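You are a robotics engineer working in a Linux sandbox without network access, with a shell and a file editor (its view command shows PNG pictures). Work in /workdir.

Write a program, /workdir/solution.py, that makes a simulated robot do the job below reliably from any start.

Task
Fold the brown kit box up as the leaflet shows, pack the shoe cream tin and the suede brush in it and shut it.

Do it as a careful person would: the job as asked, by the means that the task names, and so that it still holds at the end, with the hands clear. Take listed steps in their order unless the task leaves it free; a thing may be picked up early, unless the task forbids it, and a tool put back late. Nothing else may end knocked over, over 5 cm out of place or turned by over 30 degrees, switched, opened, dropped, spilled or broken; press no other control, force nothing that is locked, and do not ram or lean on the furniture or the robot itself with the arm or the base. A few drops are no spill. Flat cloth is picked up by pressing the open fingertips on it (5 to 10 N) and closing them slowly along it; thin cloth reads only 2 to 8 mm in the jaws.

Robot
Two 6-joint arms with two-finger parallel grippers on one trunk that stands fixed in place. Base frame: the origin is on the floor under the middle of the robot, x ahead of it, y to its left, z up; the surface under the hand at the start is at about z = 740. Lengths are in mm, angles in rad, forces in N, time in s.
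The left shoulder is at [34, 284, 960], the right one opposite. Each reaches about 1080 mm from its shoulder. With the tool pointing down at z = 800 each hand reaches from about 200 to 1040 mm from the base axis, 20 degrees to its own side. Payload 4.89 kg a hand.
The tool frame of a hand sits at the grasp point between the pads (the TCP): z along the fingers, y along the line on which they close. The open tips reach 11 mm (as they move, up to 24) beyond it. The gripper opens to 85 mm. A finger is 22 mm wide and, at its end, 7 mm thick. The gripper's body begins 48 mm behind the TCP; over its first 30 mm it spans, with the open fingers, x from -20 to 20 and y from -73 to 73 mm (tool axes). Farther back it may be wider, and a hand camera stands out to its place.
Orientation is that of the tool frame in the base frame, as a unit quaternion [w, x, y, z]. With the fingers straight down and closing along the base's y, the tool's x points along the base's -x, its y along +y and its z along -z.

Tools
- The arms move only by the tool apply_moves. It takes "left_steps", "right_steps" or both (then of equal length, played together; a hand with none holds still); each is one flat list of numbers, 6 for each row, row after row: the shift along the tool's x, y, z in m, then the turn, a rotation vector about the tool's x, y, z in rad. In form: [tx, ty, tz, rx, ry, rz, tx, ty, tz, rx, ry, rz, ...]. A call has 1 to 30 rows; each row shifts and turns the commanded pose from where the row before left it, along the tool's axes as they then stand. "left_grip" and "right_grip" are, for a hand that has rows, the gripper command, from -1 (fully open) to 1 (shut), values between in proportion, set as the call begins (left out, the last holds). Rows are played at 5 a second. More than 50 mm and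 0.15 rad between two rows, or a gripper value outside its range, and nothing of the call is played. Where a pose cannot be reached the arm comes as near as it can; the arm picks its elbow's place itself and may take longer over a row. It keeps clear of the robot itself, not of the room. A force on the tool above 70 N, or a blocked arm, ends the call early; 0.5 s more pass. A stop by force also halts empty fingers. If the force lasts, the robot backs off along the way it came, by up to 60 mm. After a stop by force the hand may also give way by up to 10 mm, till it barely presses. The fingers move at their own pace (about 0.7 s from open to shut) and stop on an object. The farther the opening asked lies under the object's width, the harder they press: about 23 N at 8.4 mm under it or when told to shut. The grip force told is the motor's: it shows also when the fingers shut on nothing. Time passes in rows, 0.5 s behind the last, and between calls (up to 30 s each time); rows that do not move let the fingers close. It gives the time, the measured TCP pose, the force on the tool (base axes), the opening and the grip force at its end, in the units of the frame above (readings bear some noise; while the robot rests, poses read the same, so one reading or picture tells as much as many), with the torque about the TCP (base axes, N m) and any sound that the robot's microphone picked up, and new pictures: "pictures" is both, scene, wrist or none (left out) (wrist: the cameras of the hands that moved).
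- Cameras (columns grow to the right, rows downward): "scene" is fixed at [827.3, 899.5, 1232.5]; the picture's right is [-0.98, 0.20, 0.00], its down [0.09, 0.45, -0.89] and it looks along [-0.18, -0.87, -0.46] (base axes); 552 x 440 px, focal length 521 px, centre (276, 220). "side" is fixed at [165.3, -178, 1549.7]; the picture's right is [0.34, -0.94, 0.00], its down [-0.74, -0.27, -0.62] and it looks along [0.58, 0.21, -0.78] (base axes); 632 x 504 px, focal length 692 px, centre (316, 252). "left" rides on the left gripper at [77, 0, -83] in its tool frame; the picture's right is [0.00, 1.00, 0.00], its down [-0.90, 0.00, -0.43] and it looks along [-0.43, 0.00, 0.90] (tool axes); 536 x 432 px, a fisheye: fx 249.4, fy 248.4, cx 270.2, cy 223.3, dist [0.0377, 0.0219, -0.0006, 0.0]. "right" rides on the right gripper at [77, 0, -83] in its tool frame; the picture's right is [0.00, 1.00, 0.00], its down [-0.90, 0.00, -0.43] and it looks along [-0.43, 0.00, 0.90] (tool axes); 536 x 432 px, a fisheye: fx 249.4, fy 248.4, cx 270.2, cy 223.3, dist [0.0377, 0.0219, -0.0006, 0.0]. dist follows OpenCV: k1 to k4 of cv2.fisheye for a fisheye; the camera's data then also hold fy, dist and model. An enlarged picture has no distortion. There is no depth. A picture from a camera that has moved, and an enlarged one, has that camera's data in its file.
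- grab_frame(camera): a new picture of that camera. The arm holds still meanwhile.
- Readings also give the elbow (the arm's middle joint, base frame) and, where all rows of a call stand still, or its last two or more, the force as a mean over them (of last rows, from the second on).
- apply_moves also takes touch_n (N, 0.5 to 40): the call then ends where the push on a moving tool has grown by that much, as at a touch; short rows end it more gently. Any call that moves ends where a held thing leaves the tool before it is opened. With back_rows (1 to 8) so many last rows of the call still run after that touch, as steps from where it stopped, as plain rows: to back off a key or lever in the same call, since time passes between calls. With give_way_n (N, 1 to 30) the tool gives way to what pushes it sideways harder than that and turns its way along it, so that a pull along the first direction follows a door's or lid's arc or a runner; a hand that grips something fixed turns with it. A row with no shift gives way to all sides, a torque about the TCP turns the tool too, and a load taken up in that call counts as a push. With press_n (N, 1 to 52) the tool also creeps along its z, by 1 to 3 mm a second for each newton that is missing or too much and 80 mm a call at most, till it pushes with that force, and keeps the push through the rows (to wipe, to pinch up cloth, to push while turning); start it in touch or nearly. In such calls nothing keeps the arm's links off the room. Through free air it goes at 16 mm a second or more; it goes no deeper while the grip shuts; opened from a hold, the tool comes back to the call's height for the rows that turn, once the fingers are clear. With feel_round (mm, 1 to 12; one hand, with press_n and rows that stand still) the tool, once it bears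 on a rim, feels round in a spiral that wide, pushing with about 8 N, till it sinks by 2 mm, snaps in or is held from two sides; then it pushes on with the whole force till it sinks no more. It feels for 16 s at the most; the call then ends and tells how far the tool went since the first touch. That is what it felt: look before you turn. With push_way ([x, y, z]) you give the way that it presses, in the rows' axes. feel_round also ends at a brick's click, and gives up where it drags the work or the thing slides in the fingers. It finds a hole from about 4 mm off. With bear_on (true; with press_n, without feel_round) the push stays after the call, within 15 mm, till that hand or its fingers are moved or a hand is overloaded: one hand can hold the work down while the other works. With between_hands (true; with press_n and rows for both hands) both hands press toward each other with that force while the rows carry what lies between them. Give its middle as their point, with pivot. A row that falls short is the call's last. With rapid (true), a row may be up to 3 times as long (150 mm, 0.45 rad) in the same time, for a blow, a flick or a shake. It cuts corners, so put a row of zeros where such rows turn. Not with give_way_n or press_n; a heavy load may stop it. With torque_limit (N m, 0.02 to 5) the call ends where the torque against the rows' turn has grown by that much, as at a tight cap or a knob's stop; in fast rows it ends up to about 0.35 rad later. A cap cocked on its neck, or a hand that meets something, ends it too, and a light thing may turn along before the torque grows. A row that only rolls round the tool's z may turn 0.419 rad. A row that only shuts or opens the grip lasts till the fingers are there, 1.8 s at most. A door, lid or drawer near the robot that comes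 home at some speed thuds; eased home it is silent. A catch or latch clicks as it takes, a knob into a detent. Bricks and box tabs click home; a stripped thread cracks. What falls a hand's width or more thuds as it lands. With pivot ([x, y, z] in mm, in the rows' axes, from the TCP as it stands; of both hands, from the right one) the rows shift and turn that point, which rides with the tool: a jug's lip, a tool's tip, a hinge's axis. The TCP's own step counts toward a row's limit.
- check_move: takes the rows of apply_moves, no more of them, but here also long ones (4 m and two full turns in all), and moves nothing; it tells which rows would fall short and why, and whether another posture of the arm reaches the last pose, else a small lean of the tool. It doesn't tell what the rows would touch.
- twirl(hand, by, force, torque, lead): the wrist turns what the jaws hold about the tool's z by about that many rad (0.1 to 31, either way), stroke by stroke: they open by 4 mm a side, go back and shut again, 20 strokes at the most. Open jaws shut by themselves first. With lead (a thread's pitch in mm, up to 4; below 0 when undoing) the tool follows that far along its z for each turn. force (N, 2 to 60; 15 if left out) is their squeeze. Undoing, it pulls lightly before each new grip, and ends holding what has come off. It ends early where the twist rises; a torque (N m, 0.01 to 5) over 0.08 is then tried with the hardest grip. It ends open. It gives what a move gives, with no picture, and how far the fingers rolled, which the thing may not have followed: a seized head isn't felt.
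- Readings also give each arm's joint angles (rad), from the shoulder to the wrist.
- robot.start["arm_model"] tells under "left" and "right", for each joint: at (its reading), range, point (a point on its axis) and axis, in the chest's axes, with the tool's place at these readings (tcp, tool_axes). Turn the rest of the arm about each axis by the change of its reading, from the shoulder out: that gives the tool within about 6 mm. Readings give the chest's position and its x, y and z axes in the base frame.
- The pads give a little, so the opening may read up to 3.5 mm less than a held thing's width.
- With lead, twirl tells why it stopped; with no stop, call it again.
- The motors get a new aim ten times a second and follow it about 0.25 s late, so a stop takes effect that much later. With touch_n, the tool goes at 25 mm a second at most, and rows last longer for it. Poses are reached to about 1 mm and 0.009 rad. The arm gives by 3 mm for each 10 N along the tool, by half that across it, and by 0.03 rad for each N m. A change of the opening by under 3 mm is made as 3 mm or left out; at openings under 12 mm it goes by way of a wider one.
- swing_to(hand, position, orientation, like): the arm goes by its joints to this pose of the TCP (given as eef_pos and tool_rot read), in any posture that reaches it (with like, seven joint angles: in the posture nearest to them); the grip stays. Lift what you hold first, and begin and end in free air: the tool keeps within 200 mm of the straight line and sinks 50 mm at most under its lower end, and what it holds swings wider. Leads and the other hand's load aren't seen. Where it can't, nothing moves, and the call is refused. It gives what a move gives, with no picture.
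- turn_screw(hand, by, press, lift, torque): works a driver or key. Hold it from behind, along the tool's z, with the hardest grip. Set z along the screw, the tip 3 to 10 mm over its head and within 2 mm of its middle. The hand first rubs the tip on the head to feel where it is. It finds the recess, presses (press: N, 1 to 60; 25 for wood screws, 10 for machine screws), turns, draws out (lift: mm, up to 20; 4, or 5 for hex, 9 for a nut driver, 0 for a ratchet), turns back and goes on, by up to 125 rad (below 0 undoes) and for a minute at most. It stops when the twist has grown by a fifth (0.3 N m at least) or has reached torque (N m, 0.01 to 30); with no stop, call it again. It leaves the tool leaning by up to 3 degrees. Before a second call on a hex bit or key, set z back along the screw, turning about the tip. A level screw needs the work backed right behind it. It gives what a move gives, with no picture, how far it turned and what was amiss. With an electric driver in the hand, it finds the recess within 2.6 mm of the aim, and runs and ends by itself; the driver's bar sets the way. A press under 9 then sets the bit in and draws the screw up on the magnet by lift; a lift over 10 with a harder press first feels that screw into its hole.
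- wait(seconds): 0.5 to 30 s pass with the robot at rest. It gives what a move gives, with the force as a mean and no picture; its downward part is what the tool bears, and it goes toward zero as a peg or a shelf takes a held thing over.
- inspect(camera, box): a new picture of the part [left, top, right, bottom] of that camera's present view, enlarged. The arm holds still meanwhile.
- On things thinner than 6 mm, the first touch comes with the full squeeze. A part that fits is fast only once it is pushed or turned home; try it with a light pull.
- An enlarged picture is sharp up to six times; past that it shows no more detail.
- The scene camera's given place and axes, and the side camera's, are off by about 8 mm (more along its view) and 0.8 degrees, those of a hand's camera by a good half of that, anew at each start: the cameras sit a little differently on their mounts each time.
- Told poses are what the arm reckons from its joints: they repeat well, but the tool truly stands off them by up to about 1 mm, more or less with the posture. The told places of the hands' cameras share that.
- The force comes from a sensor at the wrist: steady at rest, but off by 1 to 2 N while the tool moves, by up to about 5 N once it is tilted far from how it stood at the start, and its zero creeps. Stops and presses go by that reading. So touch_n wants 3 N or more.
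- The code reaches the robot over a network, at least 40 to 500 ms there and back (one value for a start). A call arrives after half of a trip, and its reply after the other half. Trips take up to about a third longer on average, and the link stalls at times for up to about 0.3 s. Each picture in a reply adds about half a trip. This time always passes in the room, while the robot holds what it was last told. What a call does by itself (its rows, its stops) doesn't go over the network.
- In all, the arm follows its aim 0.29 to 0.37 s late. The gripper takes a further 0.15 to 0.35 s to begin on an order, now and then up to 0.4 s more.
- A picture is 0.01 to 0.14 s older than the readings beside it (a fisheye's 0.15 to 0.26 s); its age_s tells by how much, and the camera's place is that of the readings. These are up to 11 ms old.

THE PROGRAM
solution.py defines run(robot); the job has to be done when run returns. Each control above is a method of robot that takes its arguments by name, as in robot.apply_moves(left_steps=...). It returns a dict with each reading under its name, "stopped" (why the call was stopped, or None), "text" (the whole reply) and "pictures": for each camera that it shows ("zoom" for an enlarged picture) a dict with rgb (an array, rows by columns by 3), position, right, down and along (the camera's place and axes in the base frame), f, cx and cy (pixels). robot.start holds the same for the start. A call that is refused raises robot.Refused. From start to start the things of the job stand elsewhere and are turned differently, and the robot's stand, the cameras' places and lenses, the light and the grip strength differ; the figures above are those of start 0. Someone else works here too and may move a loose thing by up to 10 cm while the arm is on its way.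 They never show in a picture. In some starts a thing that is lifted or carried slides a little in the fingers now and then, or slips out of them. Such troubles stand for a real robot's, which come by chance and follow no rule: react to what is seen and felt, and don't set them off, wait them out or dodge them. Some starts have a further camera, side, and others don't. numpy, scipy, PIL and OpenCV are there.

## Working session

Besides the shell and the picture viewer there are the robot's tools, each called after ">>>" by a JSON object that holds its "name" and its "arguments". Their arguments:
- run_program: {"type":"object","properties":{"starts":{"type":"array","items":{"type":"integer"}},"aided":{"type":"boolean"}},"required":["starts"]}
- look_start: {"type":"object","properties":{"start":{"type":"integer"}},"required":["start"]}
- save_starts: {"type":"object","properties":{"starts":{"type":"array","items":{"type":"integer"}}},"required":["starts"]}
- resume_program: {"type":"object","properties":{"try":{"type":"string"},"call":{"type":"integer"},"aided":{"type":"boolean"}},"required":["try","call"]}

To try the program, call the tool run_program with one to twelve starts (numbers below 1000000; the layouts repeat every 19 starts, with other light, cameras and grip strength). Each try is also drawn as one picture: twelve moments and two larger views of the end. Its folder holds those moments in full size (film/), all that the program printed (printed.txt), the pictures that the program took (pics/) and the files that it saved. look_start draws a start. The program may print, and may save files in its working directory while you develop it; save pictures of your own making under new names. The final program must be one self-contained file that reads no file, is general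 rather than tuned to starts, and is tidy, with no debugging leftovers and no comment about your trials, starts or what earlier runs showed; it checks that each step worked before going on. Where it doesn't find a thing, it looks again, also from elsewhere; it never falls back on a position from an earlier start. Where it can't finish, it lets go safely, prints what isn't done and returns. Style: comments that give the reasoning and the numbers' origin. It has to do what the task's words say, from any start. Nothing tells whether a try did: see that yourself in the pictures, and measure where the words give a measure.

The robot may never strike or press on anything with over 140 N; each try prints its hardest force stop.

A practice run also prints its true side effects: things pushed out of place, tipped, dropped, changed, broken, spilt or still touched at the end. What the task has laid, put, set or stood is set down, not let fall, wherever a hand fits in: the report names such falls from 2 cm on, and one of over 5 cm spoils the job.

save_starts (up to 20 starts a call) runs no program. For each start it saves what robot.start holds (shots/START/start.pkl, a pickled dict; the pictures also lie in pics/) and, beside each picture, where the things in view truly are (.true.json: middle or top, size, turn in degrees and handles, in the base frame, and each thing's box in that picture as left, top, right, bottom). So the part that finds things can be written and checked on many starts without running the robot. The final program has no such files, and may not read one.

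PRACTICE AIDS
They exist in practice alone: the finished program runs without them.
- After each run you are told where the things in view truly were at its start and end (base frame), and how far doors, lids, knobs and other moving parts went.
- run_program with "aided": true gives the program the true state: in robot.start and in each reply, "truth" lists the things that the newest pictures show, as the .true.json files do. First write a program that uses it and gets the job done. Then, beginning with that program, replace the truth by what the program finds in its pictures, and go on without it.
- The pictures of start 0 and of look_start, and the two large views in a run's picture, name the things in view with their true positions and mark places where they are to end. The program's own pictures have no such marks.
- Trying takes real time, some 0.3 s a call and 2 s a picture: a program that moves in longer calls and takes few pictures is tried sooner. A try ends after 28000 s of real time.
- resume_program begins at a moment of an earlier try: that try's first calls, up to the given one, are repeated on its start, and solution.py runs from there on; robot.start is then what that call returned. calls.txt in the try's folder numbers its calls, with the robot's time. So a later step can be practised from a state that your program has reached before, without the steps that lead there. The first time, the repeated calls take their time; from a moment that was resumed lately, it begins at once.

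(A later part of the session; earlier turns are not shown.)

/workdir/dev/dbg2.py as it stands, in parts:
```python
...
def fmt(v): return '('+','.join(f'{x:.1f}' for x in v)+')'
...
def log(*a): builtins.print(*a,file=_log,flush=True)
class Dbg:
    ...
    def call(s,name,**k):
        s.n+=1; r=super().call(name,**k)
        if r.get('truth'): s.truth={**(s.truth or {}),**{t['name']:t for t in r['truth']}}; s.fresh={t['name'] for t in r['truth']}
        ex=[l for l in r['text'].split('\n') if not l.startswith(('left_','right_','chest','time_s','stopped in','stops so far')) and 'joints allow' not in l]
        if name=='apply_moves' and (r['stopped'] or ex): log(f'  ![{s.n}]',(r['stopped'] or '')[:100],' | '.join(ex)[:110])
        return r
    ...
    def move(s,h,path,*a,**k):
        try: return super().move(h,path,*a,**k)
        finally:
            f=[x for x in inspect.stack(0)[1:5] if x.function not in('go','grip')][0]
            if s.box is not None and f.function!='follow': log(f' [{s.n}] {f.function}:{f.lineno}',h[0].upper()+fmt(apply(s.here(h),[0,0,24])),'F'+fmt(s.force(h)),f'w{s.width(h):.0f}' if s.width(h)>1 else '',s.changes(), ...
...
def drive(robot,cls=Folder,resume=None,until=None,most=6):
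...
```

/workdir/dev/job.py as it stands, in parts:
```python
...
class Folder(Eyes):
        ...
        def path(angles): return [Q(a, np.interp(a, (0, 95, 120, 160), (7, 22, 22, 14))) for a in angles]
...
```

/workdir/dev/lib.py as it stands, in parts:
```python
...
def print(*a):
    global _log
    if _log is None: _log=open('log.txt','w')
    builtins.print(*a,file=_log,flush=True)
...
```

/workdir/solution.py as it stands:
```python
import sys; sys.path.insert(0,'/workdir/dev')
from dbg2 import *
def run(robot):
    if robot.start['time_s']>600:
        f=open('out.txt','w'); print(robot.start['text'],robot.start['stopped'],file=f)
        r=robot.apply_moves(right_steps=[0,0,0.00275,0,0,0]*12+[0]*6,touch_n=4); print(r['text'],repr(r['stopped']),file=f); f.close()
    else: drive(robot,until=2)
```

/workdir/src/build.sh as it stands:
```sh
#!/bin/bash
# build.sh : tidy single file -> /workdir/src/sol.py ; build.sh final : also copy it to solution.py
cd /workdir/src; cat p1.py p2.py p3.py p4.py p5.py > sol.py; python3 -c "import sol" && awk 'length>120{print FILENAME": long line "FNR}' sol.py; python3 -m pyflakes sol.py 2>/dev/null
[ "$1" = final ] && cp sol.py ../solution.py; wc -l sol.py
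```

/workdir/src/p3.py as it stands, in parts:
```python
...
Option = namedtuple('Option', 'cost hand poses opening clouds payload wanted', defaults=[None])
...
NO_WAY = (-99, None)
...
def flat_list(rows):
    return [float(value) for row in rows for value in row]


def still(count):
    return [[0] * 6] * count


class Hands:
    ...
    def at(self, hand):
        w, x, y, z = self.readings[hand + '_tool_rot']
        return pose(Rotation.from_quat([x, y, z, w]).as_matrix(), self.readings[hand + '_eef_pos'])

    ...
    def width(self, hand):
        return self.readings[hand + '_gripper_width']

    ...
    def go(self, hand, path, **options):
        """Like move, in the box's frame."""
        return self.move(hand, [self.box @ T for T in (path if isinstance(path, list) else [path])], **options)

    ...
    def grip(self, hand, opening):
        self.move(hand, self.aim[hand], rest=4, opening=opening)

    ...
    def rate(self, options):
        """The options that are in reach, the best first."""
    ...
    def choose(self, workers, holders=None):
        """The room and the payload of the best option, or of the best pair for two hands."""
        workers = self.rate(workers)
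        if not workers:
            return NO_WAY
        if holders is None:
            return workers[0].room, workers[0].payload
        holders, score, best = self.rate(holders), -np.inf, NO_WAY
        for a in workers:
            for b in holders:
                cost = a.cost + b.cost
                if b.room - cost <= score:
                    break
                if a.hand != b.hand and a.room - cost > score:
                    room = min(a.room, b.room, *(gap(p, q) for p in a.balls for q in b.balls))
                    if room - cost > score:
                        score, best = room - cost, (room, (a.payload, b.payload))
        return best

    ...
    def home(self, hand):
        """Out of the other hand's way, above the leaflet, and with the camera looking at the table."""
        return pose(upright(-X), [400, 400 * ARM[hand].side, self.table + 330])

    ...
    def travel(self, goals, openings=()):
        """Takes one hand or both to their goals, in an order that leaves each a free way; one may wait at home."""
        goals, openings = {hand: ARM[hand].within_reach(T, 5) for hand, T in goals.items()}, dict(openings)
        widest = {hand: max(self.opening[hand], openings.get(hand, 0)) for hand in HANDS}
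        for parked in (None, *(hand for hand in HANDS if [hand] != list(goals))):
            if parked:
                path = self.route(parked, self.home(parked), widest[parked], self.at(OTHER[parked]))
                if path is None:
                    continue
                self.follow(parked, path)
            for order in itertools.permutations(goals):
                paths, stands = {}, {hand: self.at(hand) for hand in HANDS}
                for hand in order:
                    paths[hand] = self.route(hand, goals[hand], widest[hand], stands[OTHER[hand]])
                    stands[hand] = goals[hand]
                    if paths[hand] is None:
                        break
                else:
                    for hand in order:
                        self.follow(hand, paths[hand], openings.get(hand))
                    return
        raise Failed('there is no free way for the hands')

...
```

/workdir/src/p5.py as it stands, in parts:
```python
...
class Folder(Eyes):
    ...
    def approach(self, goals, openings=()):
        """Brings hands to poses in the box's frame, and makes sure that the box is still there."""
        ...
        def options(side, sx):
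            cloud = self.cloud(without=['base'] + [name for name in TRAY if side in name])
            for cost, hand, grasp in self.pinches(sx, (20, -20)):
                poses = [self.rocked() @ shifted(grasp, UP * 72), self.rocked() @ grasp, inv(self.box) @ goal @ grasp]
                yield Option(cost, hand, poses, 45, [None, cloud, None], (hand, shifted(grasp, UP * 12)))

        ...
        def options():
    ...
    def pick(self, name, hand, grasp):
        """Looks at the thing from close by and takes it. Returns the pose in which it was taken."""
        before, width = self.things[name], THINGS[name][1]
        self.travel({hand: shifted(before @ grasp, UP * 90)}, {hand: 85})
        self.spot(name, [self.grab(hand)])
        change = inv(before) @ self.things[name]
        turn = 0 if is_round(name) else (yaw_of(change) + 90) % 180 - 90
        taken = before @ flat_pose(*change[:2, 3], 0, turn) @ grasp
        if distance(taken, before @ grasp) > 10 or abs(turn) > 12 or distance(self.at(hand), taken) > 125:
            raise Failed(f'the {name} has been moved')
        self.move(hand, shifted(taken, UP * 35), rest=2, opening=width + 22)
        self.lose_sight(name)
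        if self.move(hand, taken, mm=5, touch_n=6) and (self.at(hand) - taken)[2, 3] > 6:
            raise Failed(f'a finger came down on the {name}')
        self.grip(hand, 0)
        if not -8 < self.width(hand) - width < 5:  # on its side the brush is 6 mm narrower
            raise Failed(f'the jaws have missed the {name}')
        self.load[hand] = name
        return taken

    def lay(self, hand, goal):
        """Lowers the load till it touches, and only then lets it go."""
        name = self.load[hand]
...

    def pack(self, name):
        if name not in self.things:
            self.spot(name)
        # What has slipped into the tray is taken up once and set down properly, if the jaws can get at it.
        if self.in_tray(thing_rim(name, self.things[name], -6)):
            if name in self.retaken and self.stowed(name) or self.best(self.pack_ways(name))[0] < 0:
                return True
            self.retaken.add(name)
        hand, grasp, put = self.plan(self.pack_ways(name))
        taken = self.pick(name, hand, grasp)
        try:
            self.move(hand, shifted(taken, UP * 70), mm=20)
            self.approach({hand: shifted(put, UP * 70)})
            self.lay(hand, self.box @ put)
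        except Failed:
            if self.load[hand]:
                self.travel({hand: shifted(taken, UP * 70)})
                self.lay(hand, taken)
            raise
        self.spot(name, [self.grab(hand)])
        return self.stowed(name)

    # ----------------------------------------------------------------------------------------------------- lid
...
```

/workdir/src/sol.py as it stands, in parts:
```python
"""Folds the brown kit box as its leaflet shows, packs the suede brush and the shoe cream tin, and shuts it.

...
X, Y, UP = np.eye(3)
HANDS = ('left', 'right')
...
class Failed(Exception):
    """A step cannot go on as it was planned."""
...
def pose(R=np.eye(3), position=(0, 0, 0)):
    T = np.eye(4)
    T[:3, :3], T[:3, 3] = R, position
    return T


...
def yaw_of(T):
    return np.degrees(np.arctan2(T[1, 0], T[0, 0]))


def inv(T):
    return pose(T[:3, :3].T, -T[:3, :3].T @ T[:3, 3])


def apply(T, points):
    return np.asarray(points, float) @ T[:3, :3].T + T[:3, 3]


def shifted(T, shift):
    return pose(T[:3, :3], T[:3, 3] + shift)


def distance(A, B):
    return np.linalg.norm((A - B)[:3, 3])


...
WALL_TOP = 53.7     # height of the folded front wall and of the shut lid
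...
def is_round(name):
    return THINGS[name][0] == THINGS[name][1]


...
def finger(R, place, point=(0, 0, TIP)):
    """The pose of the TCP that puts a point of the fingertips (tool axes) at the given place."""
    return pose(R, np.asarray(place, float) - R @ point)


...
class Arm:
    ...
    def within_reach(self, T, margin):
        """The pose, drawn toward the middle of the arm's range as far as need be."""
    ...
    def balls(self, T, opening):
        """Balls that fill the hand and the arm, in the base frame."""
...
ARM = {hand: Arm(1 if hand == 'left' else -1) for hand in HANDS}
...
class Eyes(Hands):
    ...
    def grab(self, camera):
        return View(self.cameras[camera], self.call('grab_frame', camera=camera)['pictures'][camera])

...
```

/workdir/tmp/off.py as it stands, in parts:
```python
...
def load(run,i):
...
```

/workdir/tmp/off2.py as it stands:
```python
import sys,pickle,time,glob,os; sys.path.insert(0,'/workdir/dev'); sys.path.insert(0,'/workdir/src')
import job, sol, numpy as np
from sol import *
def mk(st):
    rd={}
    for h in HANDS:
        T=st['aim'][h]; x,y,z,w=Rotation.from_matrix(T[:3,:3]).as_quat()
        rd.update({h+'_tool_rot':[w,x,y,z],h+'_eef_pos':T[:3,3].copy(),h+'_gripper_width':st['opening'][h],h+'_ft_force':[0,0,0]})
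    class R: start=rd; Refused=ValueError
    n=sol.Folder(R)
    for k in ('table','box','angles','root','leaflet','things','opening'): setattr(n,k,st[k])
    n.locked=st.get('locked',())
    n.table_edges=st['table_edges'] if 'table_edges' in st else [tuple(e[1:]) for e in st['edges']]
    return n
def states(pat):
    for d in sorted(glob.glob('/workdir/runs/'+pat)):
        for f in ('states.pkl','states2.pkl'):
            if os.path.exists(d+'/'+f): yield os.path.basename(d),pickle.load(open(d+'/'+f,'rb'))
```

```bash
cd /workdir/tmp && cat > g.py <<'EOF'
from off2 import *
def P(p,q): w,x,y,z=q; return pose(Rotation.from_quat([x,y,z,w]).as_matrix(),p)
L=P([554.2,154.5,930.3],[-0.009,-0.614,0.79,0.009]); R=P([685.5,100.4,806.9],[0.0,0.79,0.613,-0.003])
for dz in (33,20,10,0,-12):
    a=ARM['left'].balls(L,30); b=ARM['right'].balls(shifted(R,UP*dz),30)
    D=np.linalg.norm(a[:,None,:3]-b[None,:,:3],axis=2)-a[:,None,3]-b[None,:,3]; i,j=np.unravel_index(D.argmin(),D.shape); print(dz,round(D.min(),1),i,j,len(a))
EOF
python3 g.py
```

```text
33 11.5 13 22 42
20 2.9 13 22 42
10 -2.6 13 22 42
0 -7.1 13 22 42
-12 -10.6 13 22 42
```

```bash
cd /workdir && python3 - <<'EOF'
def sub(f,a,b):
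    s=open(f).read(); assert s.count(a)==1,(f,a,s.count(a)); open(f,'w').write(s.replace(a,b))
sub('src/p3.py','''        """The room and the payload of the best option, or of the best pair for two hands."""
        workers = self.rate(workers)
        if not workers:
            return NO_WAY
        if holders is None:
            return workers[0].room, workers[0].payload
        holders, score, best = self.rate(holders), -np.inf, NO_WAY
''','''        """The room and the payloads of the best pair of options. A hand that works alone has the other at home."""
        workers, alone = self.rate(workers), holders is None
        if not workers:
            return NO_WAY
        if alone:
            holders = [Option(0, hand, [inv(self.box) @ self.home(hand)], 85, [None], None) for hand in HANDS]
        holders, score, best = self.rate(holders), -np.inf, NO_WAY
''')
sub('src/p3.py','''                        score, best = room - cost, (room, (a.payload, b.payload))
''','''                        score, best = room - cost, (room, a.payload if alone else (a.payload, b.payload))
''')
sub('src/p3.py','''        """Takes one hand or both to their goals, in an order that leaves each a free way; one may wait at home."""
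        goals, openings = {hand: ARM[hand].within_reach(T, 5) for hand, T in goals.items()}, dict(openings)
''','''        """Takes the hands to their goals, in an order that leaves each a free way; one may wait at home meanwhile.

        A hand that has no goal goes home.
        """
        idle = {hand: self.home(hand) for hand in HANDS
                if hand not in goals and distance(self.at(hand), self.home(hand)) > 20}
        goals, openings = {hand: ARM[hand].within_reach(T, 5) for hand, T in {**idle, **goals}.items()}, dict(openings)
''')
sub('src/p5.py','''        if not -8 < self.width(hand) - width < 5:  # on its side the brush is 6 mm narrower
            raise Failed(f'the jaws have missed the {name}')
''','''        if not -8 < self.width(hand) - width < 5:  # on its side the brush is 6 mm narrower
            raise Failed(f'the jaws have missed the {name}')
        # Held far from its middle, a thing would come down on a wall.
        if self.find(name, [self.grab(hand)], taken[:3, 3], 80):
            if np.linalg.norm((self.things.pop(name) - taken)[:2, 3]) > 12:
                raise Failed(f'the jaws have caught the {name} by its end')
''')
sub('src/p5.py','''    def pack(self, name):
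''','''    def take_off_wall(self, name, hand, start, put):
        """A brush that slips out on its way over the front wall may come to lean on that, and is not recognised so.

        The jaws close just above the wall's top, and stand what they catch in the tray, where it lies down.
        """
        x = np.interp(-77, (start[1, 3], put[1, 3]), (start[0, 3], put[0, 3]))
        grasp = finger(put[:3, :3], (x, -77, WALL_TOP + 3))
        self.approach({hand: shifted(grasp, UP * 60)}, {hand: 85})
        self.go(hand, grasp, mm=5, touch_n=4)
        self.grip(hand, 0)
        if self.width(hand) > 12:
            self.load[hand], put = name, finger(put[:3, :3], (put[0, 3], 0, WALL_TOP + 3))
            self.go(hand, [shifted(T, UP * 70) for T in (grasp, put)], mm=20)
            self.lay(hand, self.box @ put)

    def pack(self, name):
''')
sub('src/p5.py','''                self.lay(hand, taken)
            raise
''','''                self.lay(hand, taken)
            elif not is_round(name) and -130 < apply(inv(self.box), self.last_seen[name])[1] < 0:
                self.take_off_wall(name, hand, inv(self.box) @ taken, put)
            raise
''')
EOF
src/build.sh
cat > tmp/drop_stub.py <<'EOF'
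import sys; sys.path.insert(0,'/workdir/dev')
from dbg2 import *
import json
class T(Folder):
    drops=json.load(open('/workdir/tmp/drops.json'))
    def follow(s,h,path,opening=None):
        if s.load[h] and T.drops.get(s.load[h]):
            y=T.drops[s.load[h]].pop(0); ys=[(inv(s.box)@P)[1,3] for P in path]; k=int(np.argmax(np.array(ys)>y))
            G=shifted(path[k],(path[k-1]-path[k])[:3,3]*(ys[k]-y)/(ys[k]-ys[k-1]))
            super().follow(h,path[:k]+[G]); log('  DROP',s.load[h],fmt((inv(s.box)@G)[:3,3]),round(yaw_of(inv(s.box)@G)))
            s.call('apply_moves',**{h+'_steps':flat_list(still(2)),h+'_grip':-1.})
            s.call('apply_moves',**{h+'_steps':flat_list(still(6)),h+'_grip':1.})
            s.move(h,s.aim[h])
        super().follow(h,path,opening)
    def tr(s,name):
        t=s.truth and s.truth.get(name); return 'true',t and fmt(apply(inv(s.box),t['centre'])),t and (round(t['yaw']-yaw_of(s.box)),t['tilt'])
    def look(s,*a,**k):
        r=super().look(*a,**k); log('   brush',*s.tr('suede brush')); return r
    def find(s,name,*a):
        r=super().find(name,*a)
        log('  find',name,r,fmt((inv(s.box)@s.things[name])[:3,3]) if r else '',*s.tr(name)); return r
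def run(robot): drive(robot,T,most=3,until=T.drops.get('until',13))
EOF
cp tmp/drop_stub.py solution.py; echo '{"suede brush":[-90],"until":14}' > tmp/drops.json
```

```text
1861 sol.py
```

>>> {"name": "resume_program", "arguments": {"try": "056_start41", "call": 289, "aided": true}}

```text
start 41: the program ran to its end; ended at 1056 s after 121 calls; force stops 0; side effects: kit brush was dropped, not set down; suede brush was let fall 8 cm into its place; picture: runs/063_start41/film.png
truly, at the start (base frame, mm): brown kit box middle [630.0, 25.0, 741.0], turned -69.0 degrees; shoe cream tin middle [416.0, -151.0, 750.0], turned -99.0 degrees; brown kit box inside top [631.0, 26.0, 743.0], turned -69.0 degrees; suede brush middle [484.0, -266.0, 752.0], turned 136.0 degrees; brown kit box left side middle [586.0, 139.0, 741.0], turned to 0.0 degrees (shut 90.0, open 0.0); brown kit box left front ear middle [486.0, 101.0, 741.0], turned to -0.0 degrees (shut 90.0, open 0.0); brown kit box front wall middle [529.0, -13.0, 741.0], turned to -0.0 degrees (shut 90.0, open 0.0); brown kit box left back ear middle [686.0, 177.0, 741.0], turned to 0.0 degrees (shut 90.0, open 0.0); brown kit box wall top middle [502.0, -23.0, 741.0], turned to -0.0 degrees (shut 90.0, open 0.0); brown kit box inner wall middle [476.0, -33.0, 741.0], turned to -0.0 degrees (shut 90.0, open 0.0); brown kit box back wall middle [730.0, 63.0, 741.0], turned to -0.0 degrees (shut 90.0, open 0.0); brown kit box right side middle [673.0, -89.0, 741.0], turned to 0.0 degrees (shut 90.0, open 0.0); brown kit box left lid wing middle [789.0, 205.0, 741.0], turned to 0.0 degrees (shut 90.0, open 0.0); brown kit box right front ear middle [573.0, -127.0, 741.0], turned to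 -0.0 degrees (shut 90.0, open 0.0); brown kit box lid middle [825.0, 100.0, 741.0], turned to 0.0 degrees (shut 90.0, open 0.0); brown kit box right back ear middle [773.0, -51.0, 741.0], turned to 0.0 degrees (shut 90.0, open 0.0)
truly, at the end (base frame, mm): brown kit box middle [627.0, 21.0, 741.0], turned -68.0 degrees; shoe cream tin middle [416.0, -151.0, 750.0], turned -99.0 degrees; brown kit box inside top [629.0, 22.0, 743.0], turned -68.0 degrees; suede brush middle [613.0, -108.0, 754.0], turned 21.0 degrees
truly, parts that move: brown kit box left side turns from 90 (shut) to 0 (open) degrees: 0 at the start, 0 to 90.7 on the way, 90.7 at the end; brown kit box left front ear turns from 90 (shut) to 0 (open) degrees: -0 at the start, -0 to -0 on the way, -0 at the end; brown kit box front wall turns from 90 (shut) to 0 (open) degrees: -0 at the start, -0 to 89.5 on the way, 89.5 at the end; brown kit box left back ear turns from 90 (shut) to 0 (open) degrees: 0 at the start, 0 to 86.3 on the way, 86.3 at the end; brown kit box wall top turns from 90 (shut) to 0 (open) degrees: -0 at the start, -0 to 90.6 on the way, 90.6 at the end; brown kit box inner wall turns from 90 (shut) to 0 (open) degrees: -0 at the start, -0 to 88.6 on the way, 88.6 at the end; brown kit box back wall turns from 90 (shut) to 0 (open) degrees: -0 at the start, -0 to 29.4 on the way, 29.4 at the end; brown kit box right side turns from 90 (shut) to 0 (open) degrees: 0 at the start, 0 to 91 on the way, 90.9 at the end
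not ok 13 suede brush packed
```

```bash
cd /workdir; cut -c1-130 runs/063_start41/log.txt | grep -v "^ \[.*\(pick\|lay\|pack\):"
```

```text
resume (np.float64(0.0), '057_start41', 13)
== 13 suede brush packed @0 t=645 cpu=0
 plan 12 [('l', 0)]
  find suede brush True (209.4,-240.5,0.3) true (209.9,-239.4,11.9) (204, 0)
  find suede brush True (207.7,-242.0,0.3) true (209.9,-239.4,11.9) (204, 0)
  DROP suede brush (106.6,-90.0,110.3) 132
   brush true (113.7,-60.2,13.9) (89, 70)
 [16] LOOK b [0.85, 0.67] (-1.6,-0.3,0.1) d(-0.3,1.7,-0.4) 
 [17] take_off_wall:1664 L(97.7,-76.6,56.3) F(0.3,0.2,0.6) w85 LW=92 d(-0.3,1.7,-0.4)
 [18] take_off_wall:1665 L(97.7,-76.6,56.4) F(0.6,0.3,0.6)   d(-0.3,1.7,-0.4)
 RETRY suede brush packed: the suede brush has slipped out of the jaws
   brush true (114.1,-59.7,13.9) (89, 70)
 [22] LOOK b [0.84, 0.44] (-0.2,-0.2,-0.2) d(-0.2,1.9,-0.3) 
  find suede brush False  true (114.1,-59.7,13.9) (89, 70)
  find suede brush False  true (114.1,-59.7,13.9) (89, 70)
  find suede brush False  true (114.1,-59.7,13.9) (89, 70)
 RETRY suede brush packed: the suede brush is not to be seen
   brush true (113.8,-59.7,13.9) (89, 70)
 [57] LOOK b [0.87, 0.59] (0.4,0.2,-0.1)  
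  find suede brush False  true (113.8,-59.7,13.9) (89, 70)
  find suede brush False  true (113.8,-59.7,13.9) (89, 70)
  find suede brush False  true (113.8,-59.7,13.9) (89, 70)
 RETRY suede brush packed: the suede brush is not to be seen
   brush true (113.7,-59.3,13.9) (89, 70)
 [91] LOOK b [0.86, 0.66] (-0.0,-0.6,0.0)  
  find suede brush False  true (113.7,-59.3,13.9) (89, 70)
  find suede brush False  true (113.7,-59.3,13.9) (89, 70)
  find suede brush False  true (113.7,-59.3,13.9) (89, 70)
 RETRY suede brush packed: the suede brush is not to be seen
Traceback (most recent call last):
  File "/workdir/src/sol.py", line 1841, in attempt
    if steps[0].act():
       ~~~~~~~~~~~~^^
  File "/workdir/src/sol.py", line 1801, in <lambda>
    return [Step(f'{name} {label}', lambda name=name: act(name), lambda name=name: ways(name),
                                                      ~~~^^^^^^
  File "/workdir/src/sol.py", line 1673, in pack
    self.spot(name)
    ~~~~~~~~~^^^^^^
  File "/workdir/src/sol.py", line 1097, in spot
    raise Failed(f'the {name} is not to be seen')
sol.Failed: the suede brush is not to be seen

During handling of the above exception, another exception occurred:

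Traceback (most recent call last):
  File "/workdir/dev/dbg2.py", line 71, in drive
    try: ok=s.attempt(*job)
            ~~~~~~~~~^^^^^^
  File "/workdir/src/sol.py", line 1845, in attempt
    print(f'{steps[0].label}: {why}')
    ~~~~~^^^^^^^^^^^^^^^^^^^^^^^^^^^^
  File "/workdir/dev/dbg2.py", line 57, in say
    if s.retries>most: raise SystemError('too many retries')
                       ^^^^^^^^^^^^^^^^^^^^^^^^^^^^^^^^^^^^^
SystemError: too many retries

NOT OK suede brush packed
END 121 t=1056 
```

```bash
cd /workdir; ls; ls src bak dev tmp | head -100; cat src/build.sh; wc -l src/p*.py bak/sol_060.py; diff bak/sol_060.py <(cat src/p1.py src/p2.py src/p3.py src/p4.py src/p5.py)
```

```text
bak
dev
pics
runs
shots
solution.py
src
start0
tmp
bak:
job_039.py
job_042.py
job_049.py
job_050.py
job_051.py
job_055.py
see_050.py
see_051.py
sol_056.py
sol_060.py

dev:
__pycache__
aid.py
arm.py
core.py
dbg.py
dbg2.py
geo.py
job.py
lay.py
lib.py
mont.py
old
see.py
steps.py
steps2.py
steps3.py
sum.sh

src:
__pycache__
build.sh
p1.py
p2.py
p3.py
p4.py
p5.py
sol.py

tmp:
a.png
b.png
drop_stub.py
drops.json
fake.py
fr.py
g.py
lays.pkl
lays.py
m.png
o1.txt
o2.txt
off.py
off2.py
old
pl_00.png
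pl_01.png
pl_02.png
pl_03.png
pl_04.png
pl_05.png
pl_06.png
pl_07.png
pl_08.png
pl_09.png
pl_10.png
pl_11.png
pl_12.png
pl_13.png
pl_14.png
pl_15.png
pl_16.png
pl_17.png
pl_18.png
place.py
r003.png
r007.png
scenes0.png
scenes1.png
shutchk.py
smoke.py
top.py
tray.py
tray2.py
tray3.py
tray4.py
v2.py
v5.py
#!/bin/bash
# build.sh : tidy single file -> /workdir/src/sol.py ; build.sh final : also copy it to solution.py
cd /workdir/src; cat p1.py p2.py p3.py p4.py p5.py > sol.py; python3 -c "import sol" && awk 'length>120{print FILENAME": long line "FNR}' sol.py; python3 -m pyflakes sol.py 2>/dev/null
[ "$1" = final ] && cp sol.py ../solution.py; wc -l sol.py
   337 src/p1.py
   324 src/p2.py
   318 src/p3.py
   154 src/p4.py
   728 src/p5.py
  1835 bak/sol_060.py
  3696 total
859,860c859,860
<         """The room and the payload of the best option, or of the best pair for two hands."""
<         workers = self.rate(workers)
---
>         """The room and the payloads of the best pair of options. A hand that works alone has the other at home."""
>         workers, alone = self.rate(workers), holders is None
863,864c863,864
<         if holders is None:
<             return workers[0].room, workers[0].payload
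---
>         if alone:
>             holders = [Option(0, hand, [inv(self.box) @ self.home(hand)], 85, [None], None) for hand in HANDS]
874c874
<                         score, best = room - cost, (room, (a.payload, b.payload))
---
>                         score, best = room - cost, (room, a.payload if alone else (a.payload, b.payload))
942,943c942,948
<         """Takes one hand or both to their goals, in an order that leaves each a free way; one may wait at home."""
<         goals, openings = {hand: ARM[hand].within_reach(T, 5) for hand, T in goals.items()}, dict(openings)
---
>         """Takes the hands to their goals, in an order that leaves each a free way; one may wait at home meanwhile.
> 
>         A hand that has no goal goes home.
>         """
>         idle = {hand: self.home(hand) for hand in HANDS
>                 if hand not in goals and distance(self.at(hand), self.home(hand)) > 20}
>         goals, openings = {hand: ARM[hand].within_reach(T, 5) for hand, T in {**idle, **goals}.items()}, dict(openings)
1632a1638,1641
>         # Held far from its middle, a thing would come down on a wall.
>         if self.find(name, [self.grab(hand)], taken[:3, 3], 80):
>             if np.linalg.norm((self.things.pop(name) - taken)[:2, 3]) > 12:
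>                 raise Failed(f'the jaws have caught the {name} by its end')
1646a1656,1670
>     def take_off_wall(self, name, hand, start, put):
>         """A brush that slips out on its way over the front wall may come to lean on that, and is not recognised so.
> 
>         The jaws close just above the wall's top, and stand what they catch in the tray, where it lies down.
>         """
>         x = np.interp(-77, (start[1, 3], put[1, 3]), (start[0, 3], put[0, 3]))
>         grasp = finger(put[:3, :3], (x, -77, WALL_TOP + 3))
>         self.approach({hand: shifted(grasp, UP * 60)}, {hand: 85})
>         self.go(hand, grasp, mm=5, touch_n=4)
>         self.grip(hand, 0)
>         if self.width(hand) > 12:
>             self.load[hand], put = name, finger(put[:3, :3], (put[0, 3], 0, WALL_TOP + 3))
>             self.go(hand, [shifted(T, UP * 70) for T in (grasp, put)], mm=20)
>             self.lay(hand, self.box @ put)
> 
1664a1689,1690
>             elif not is_round(name) and -130 < apply(inv(self.box), self.last_seen[name])[1] < 0:
>                 self.take_off_wall(name, hand, inv(self.box) @ taken, put)
```

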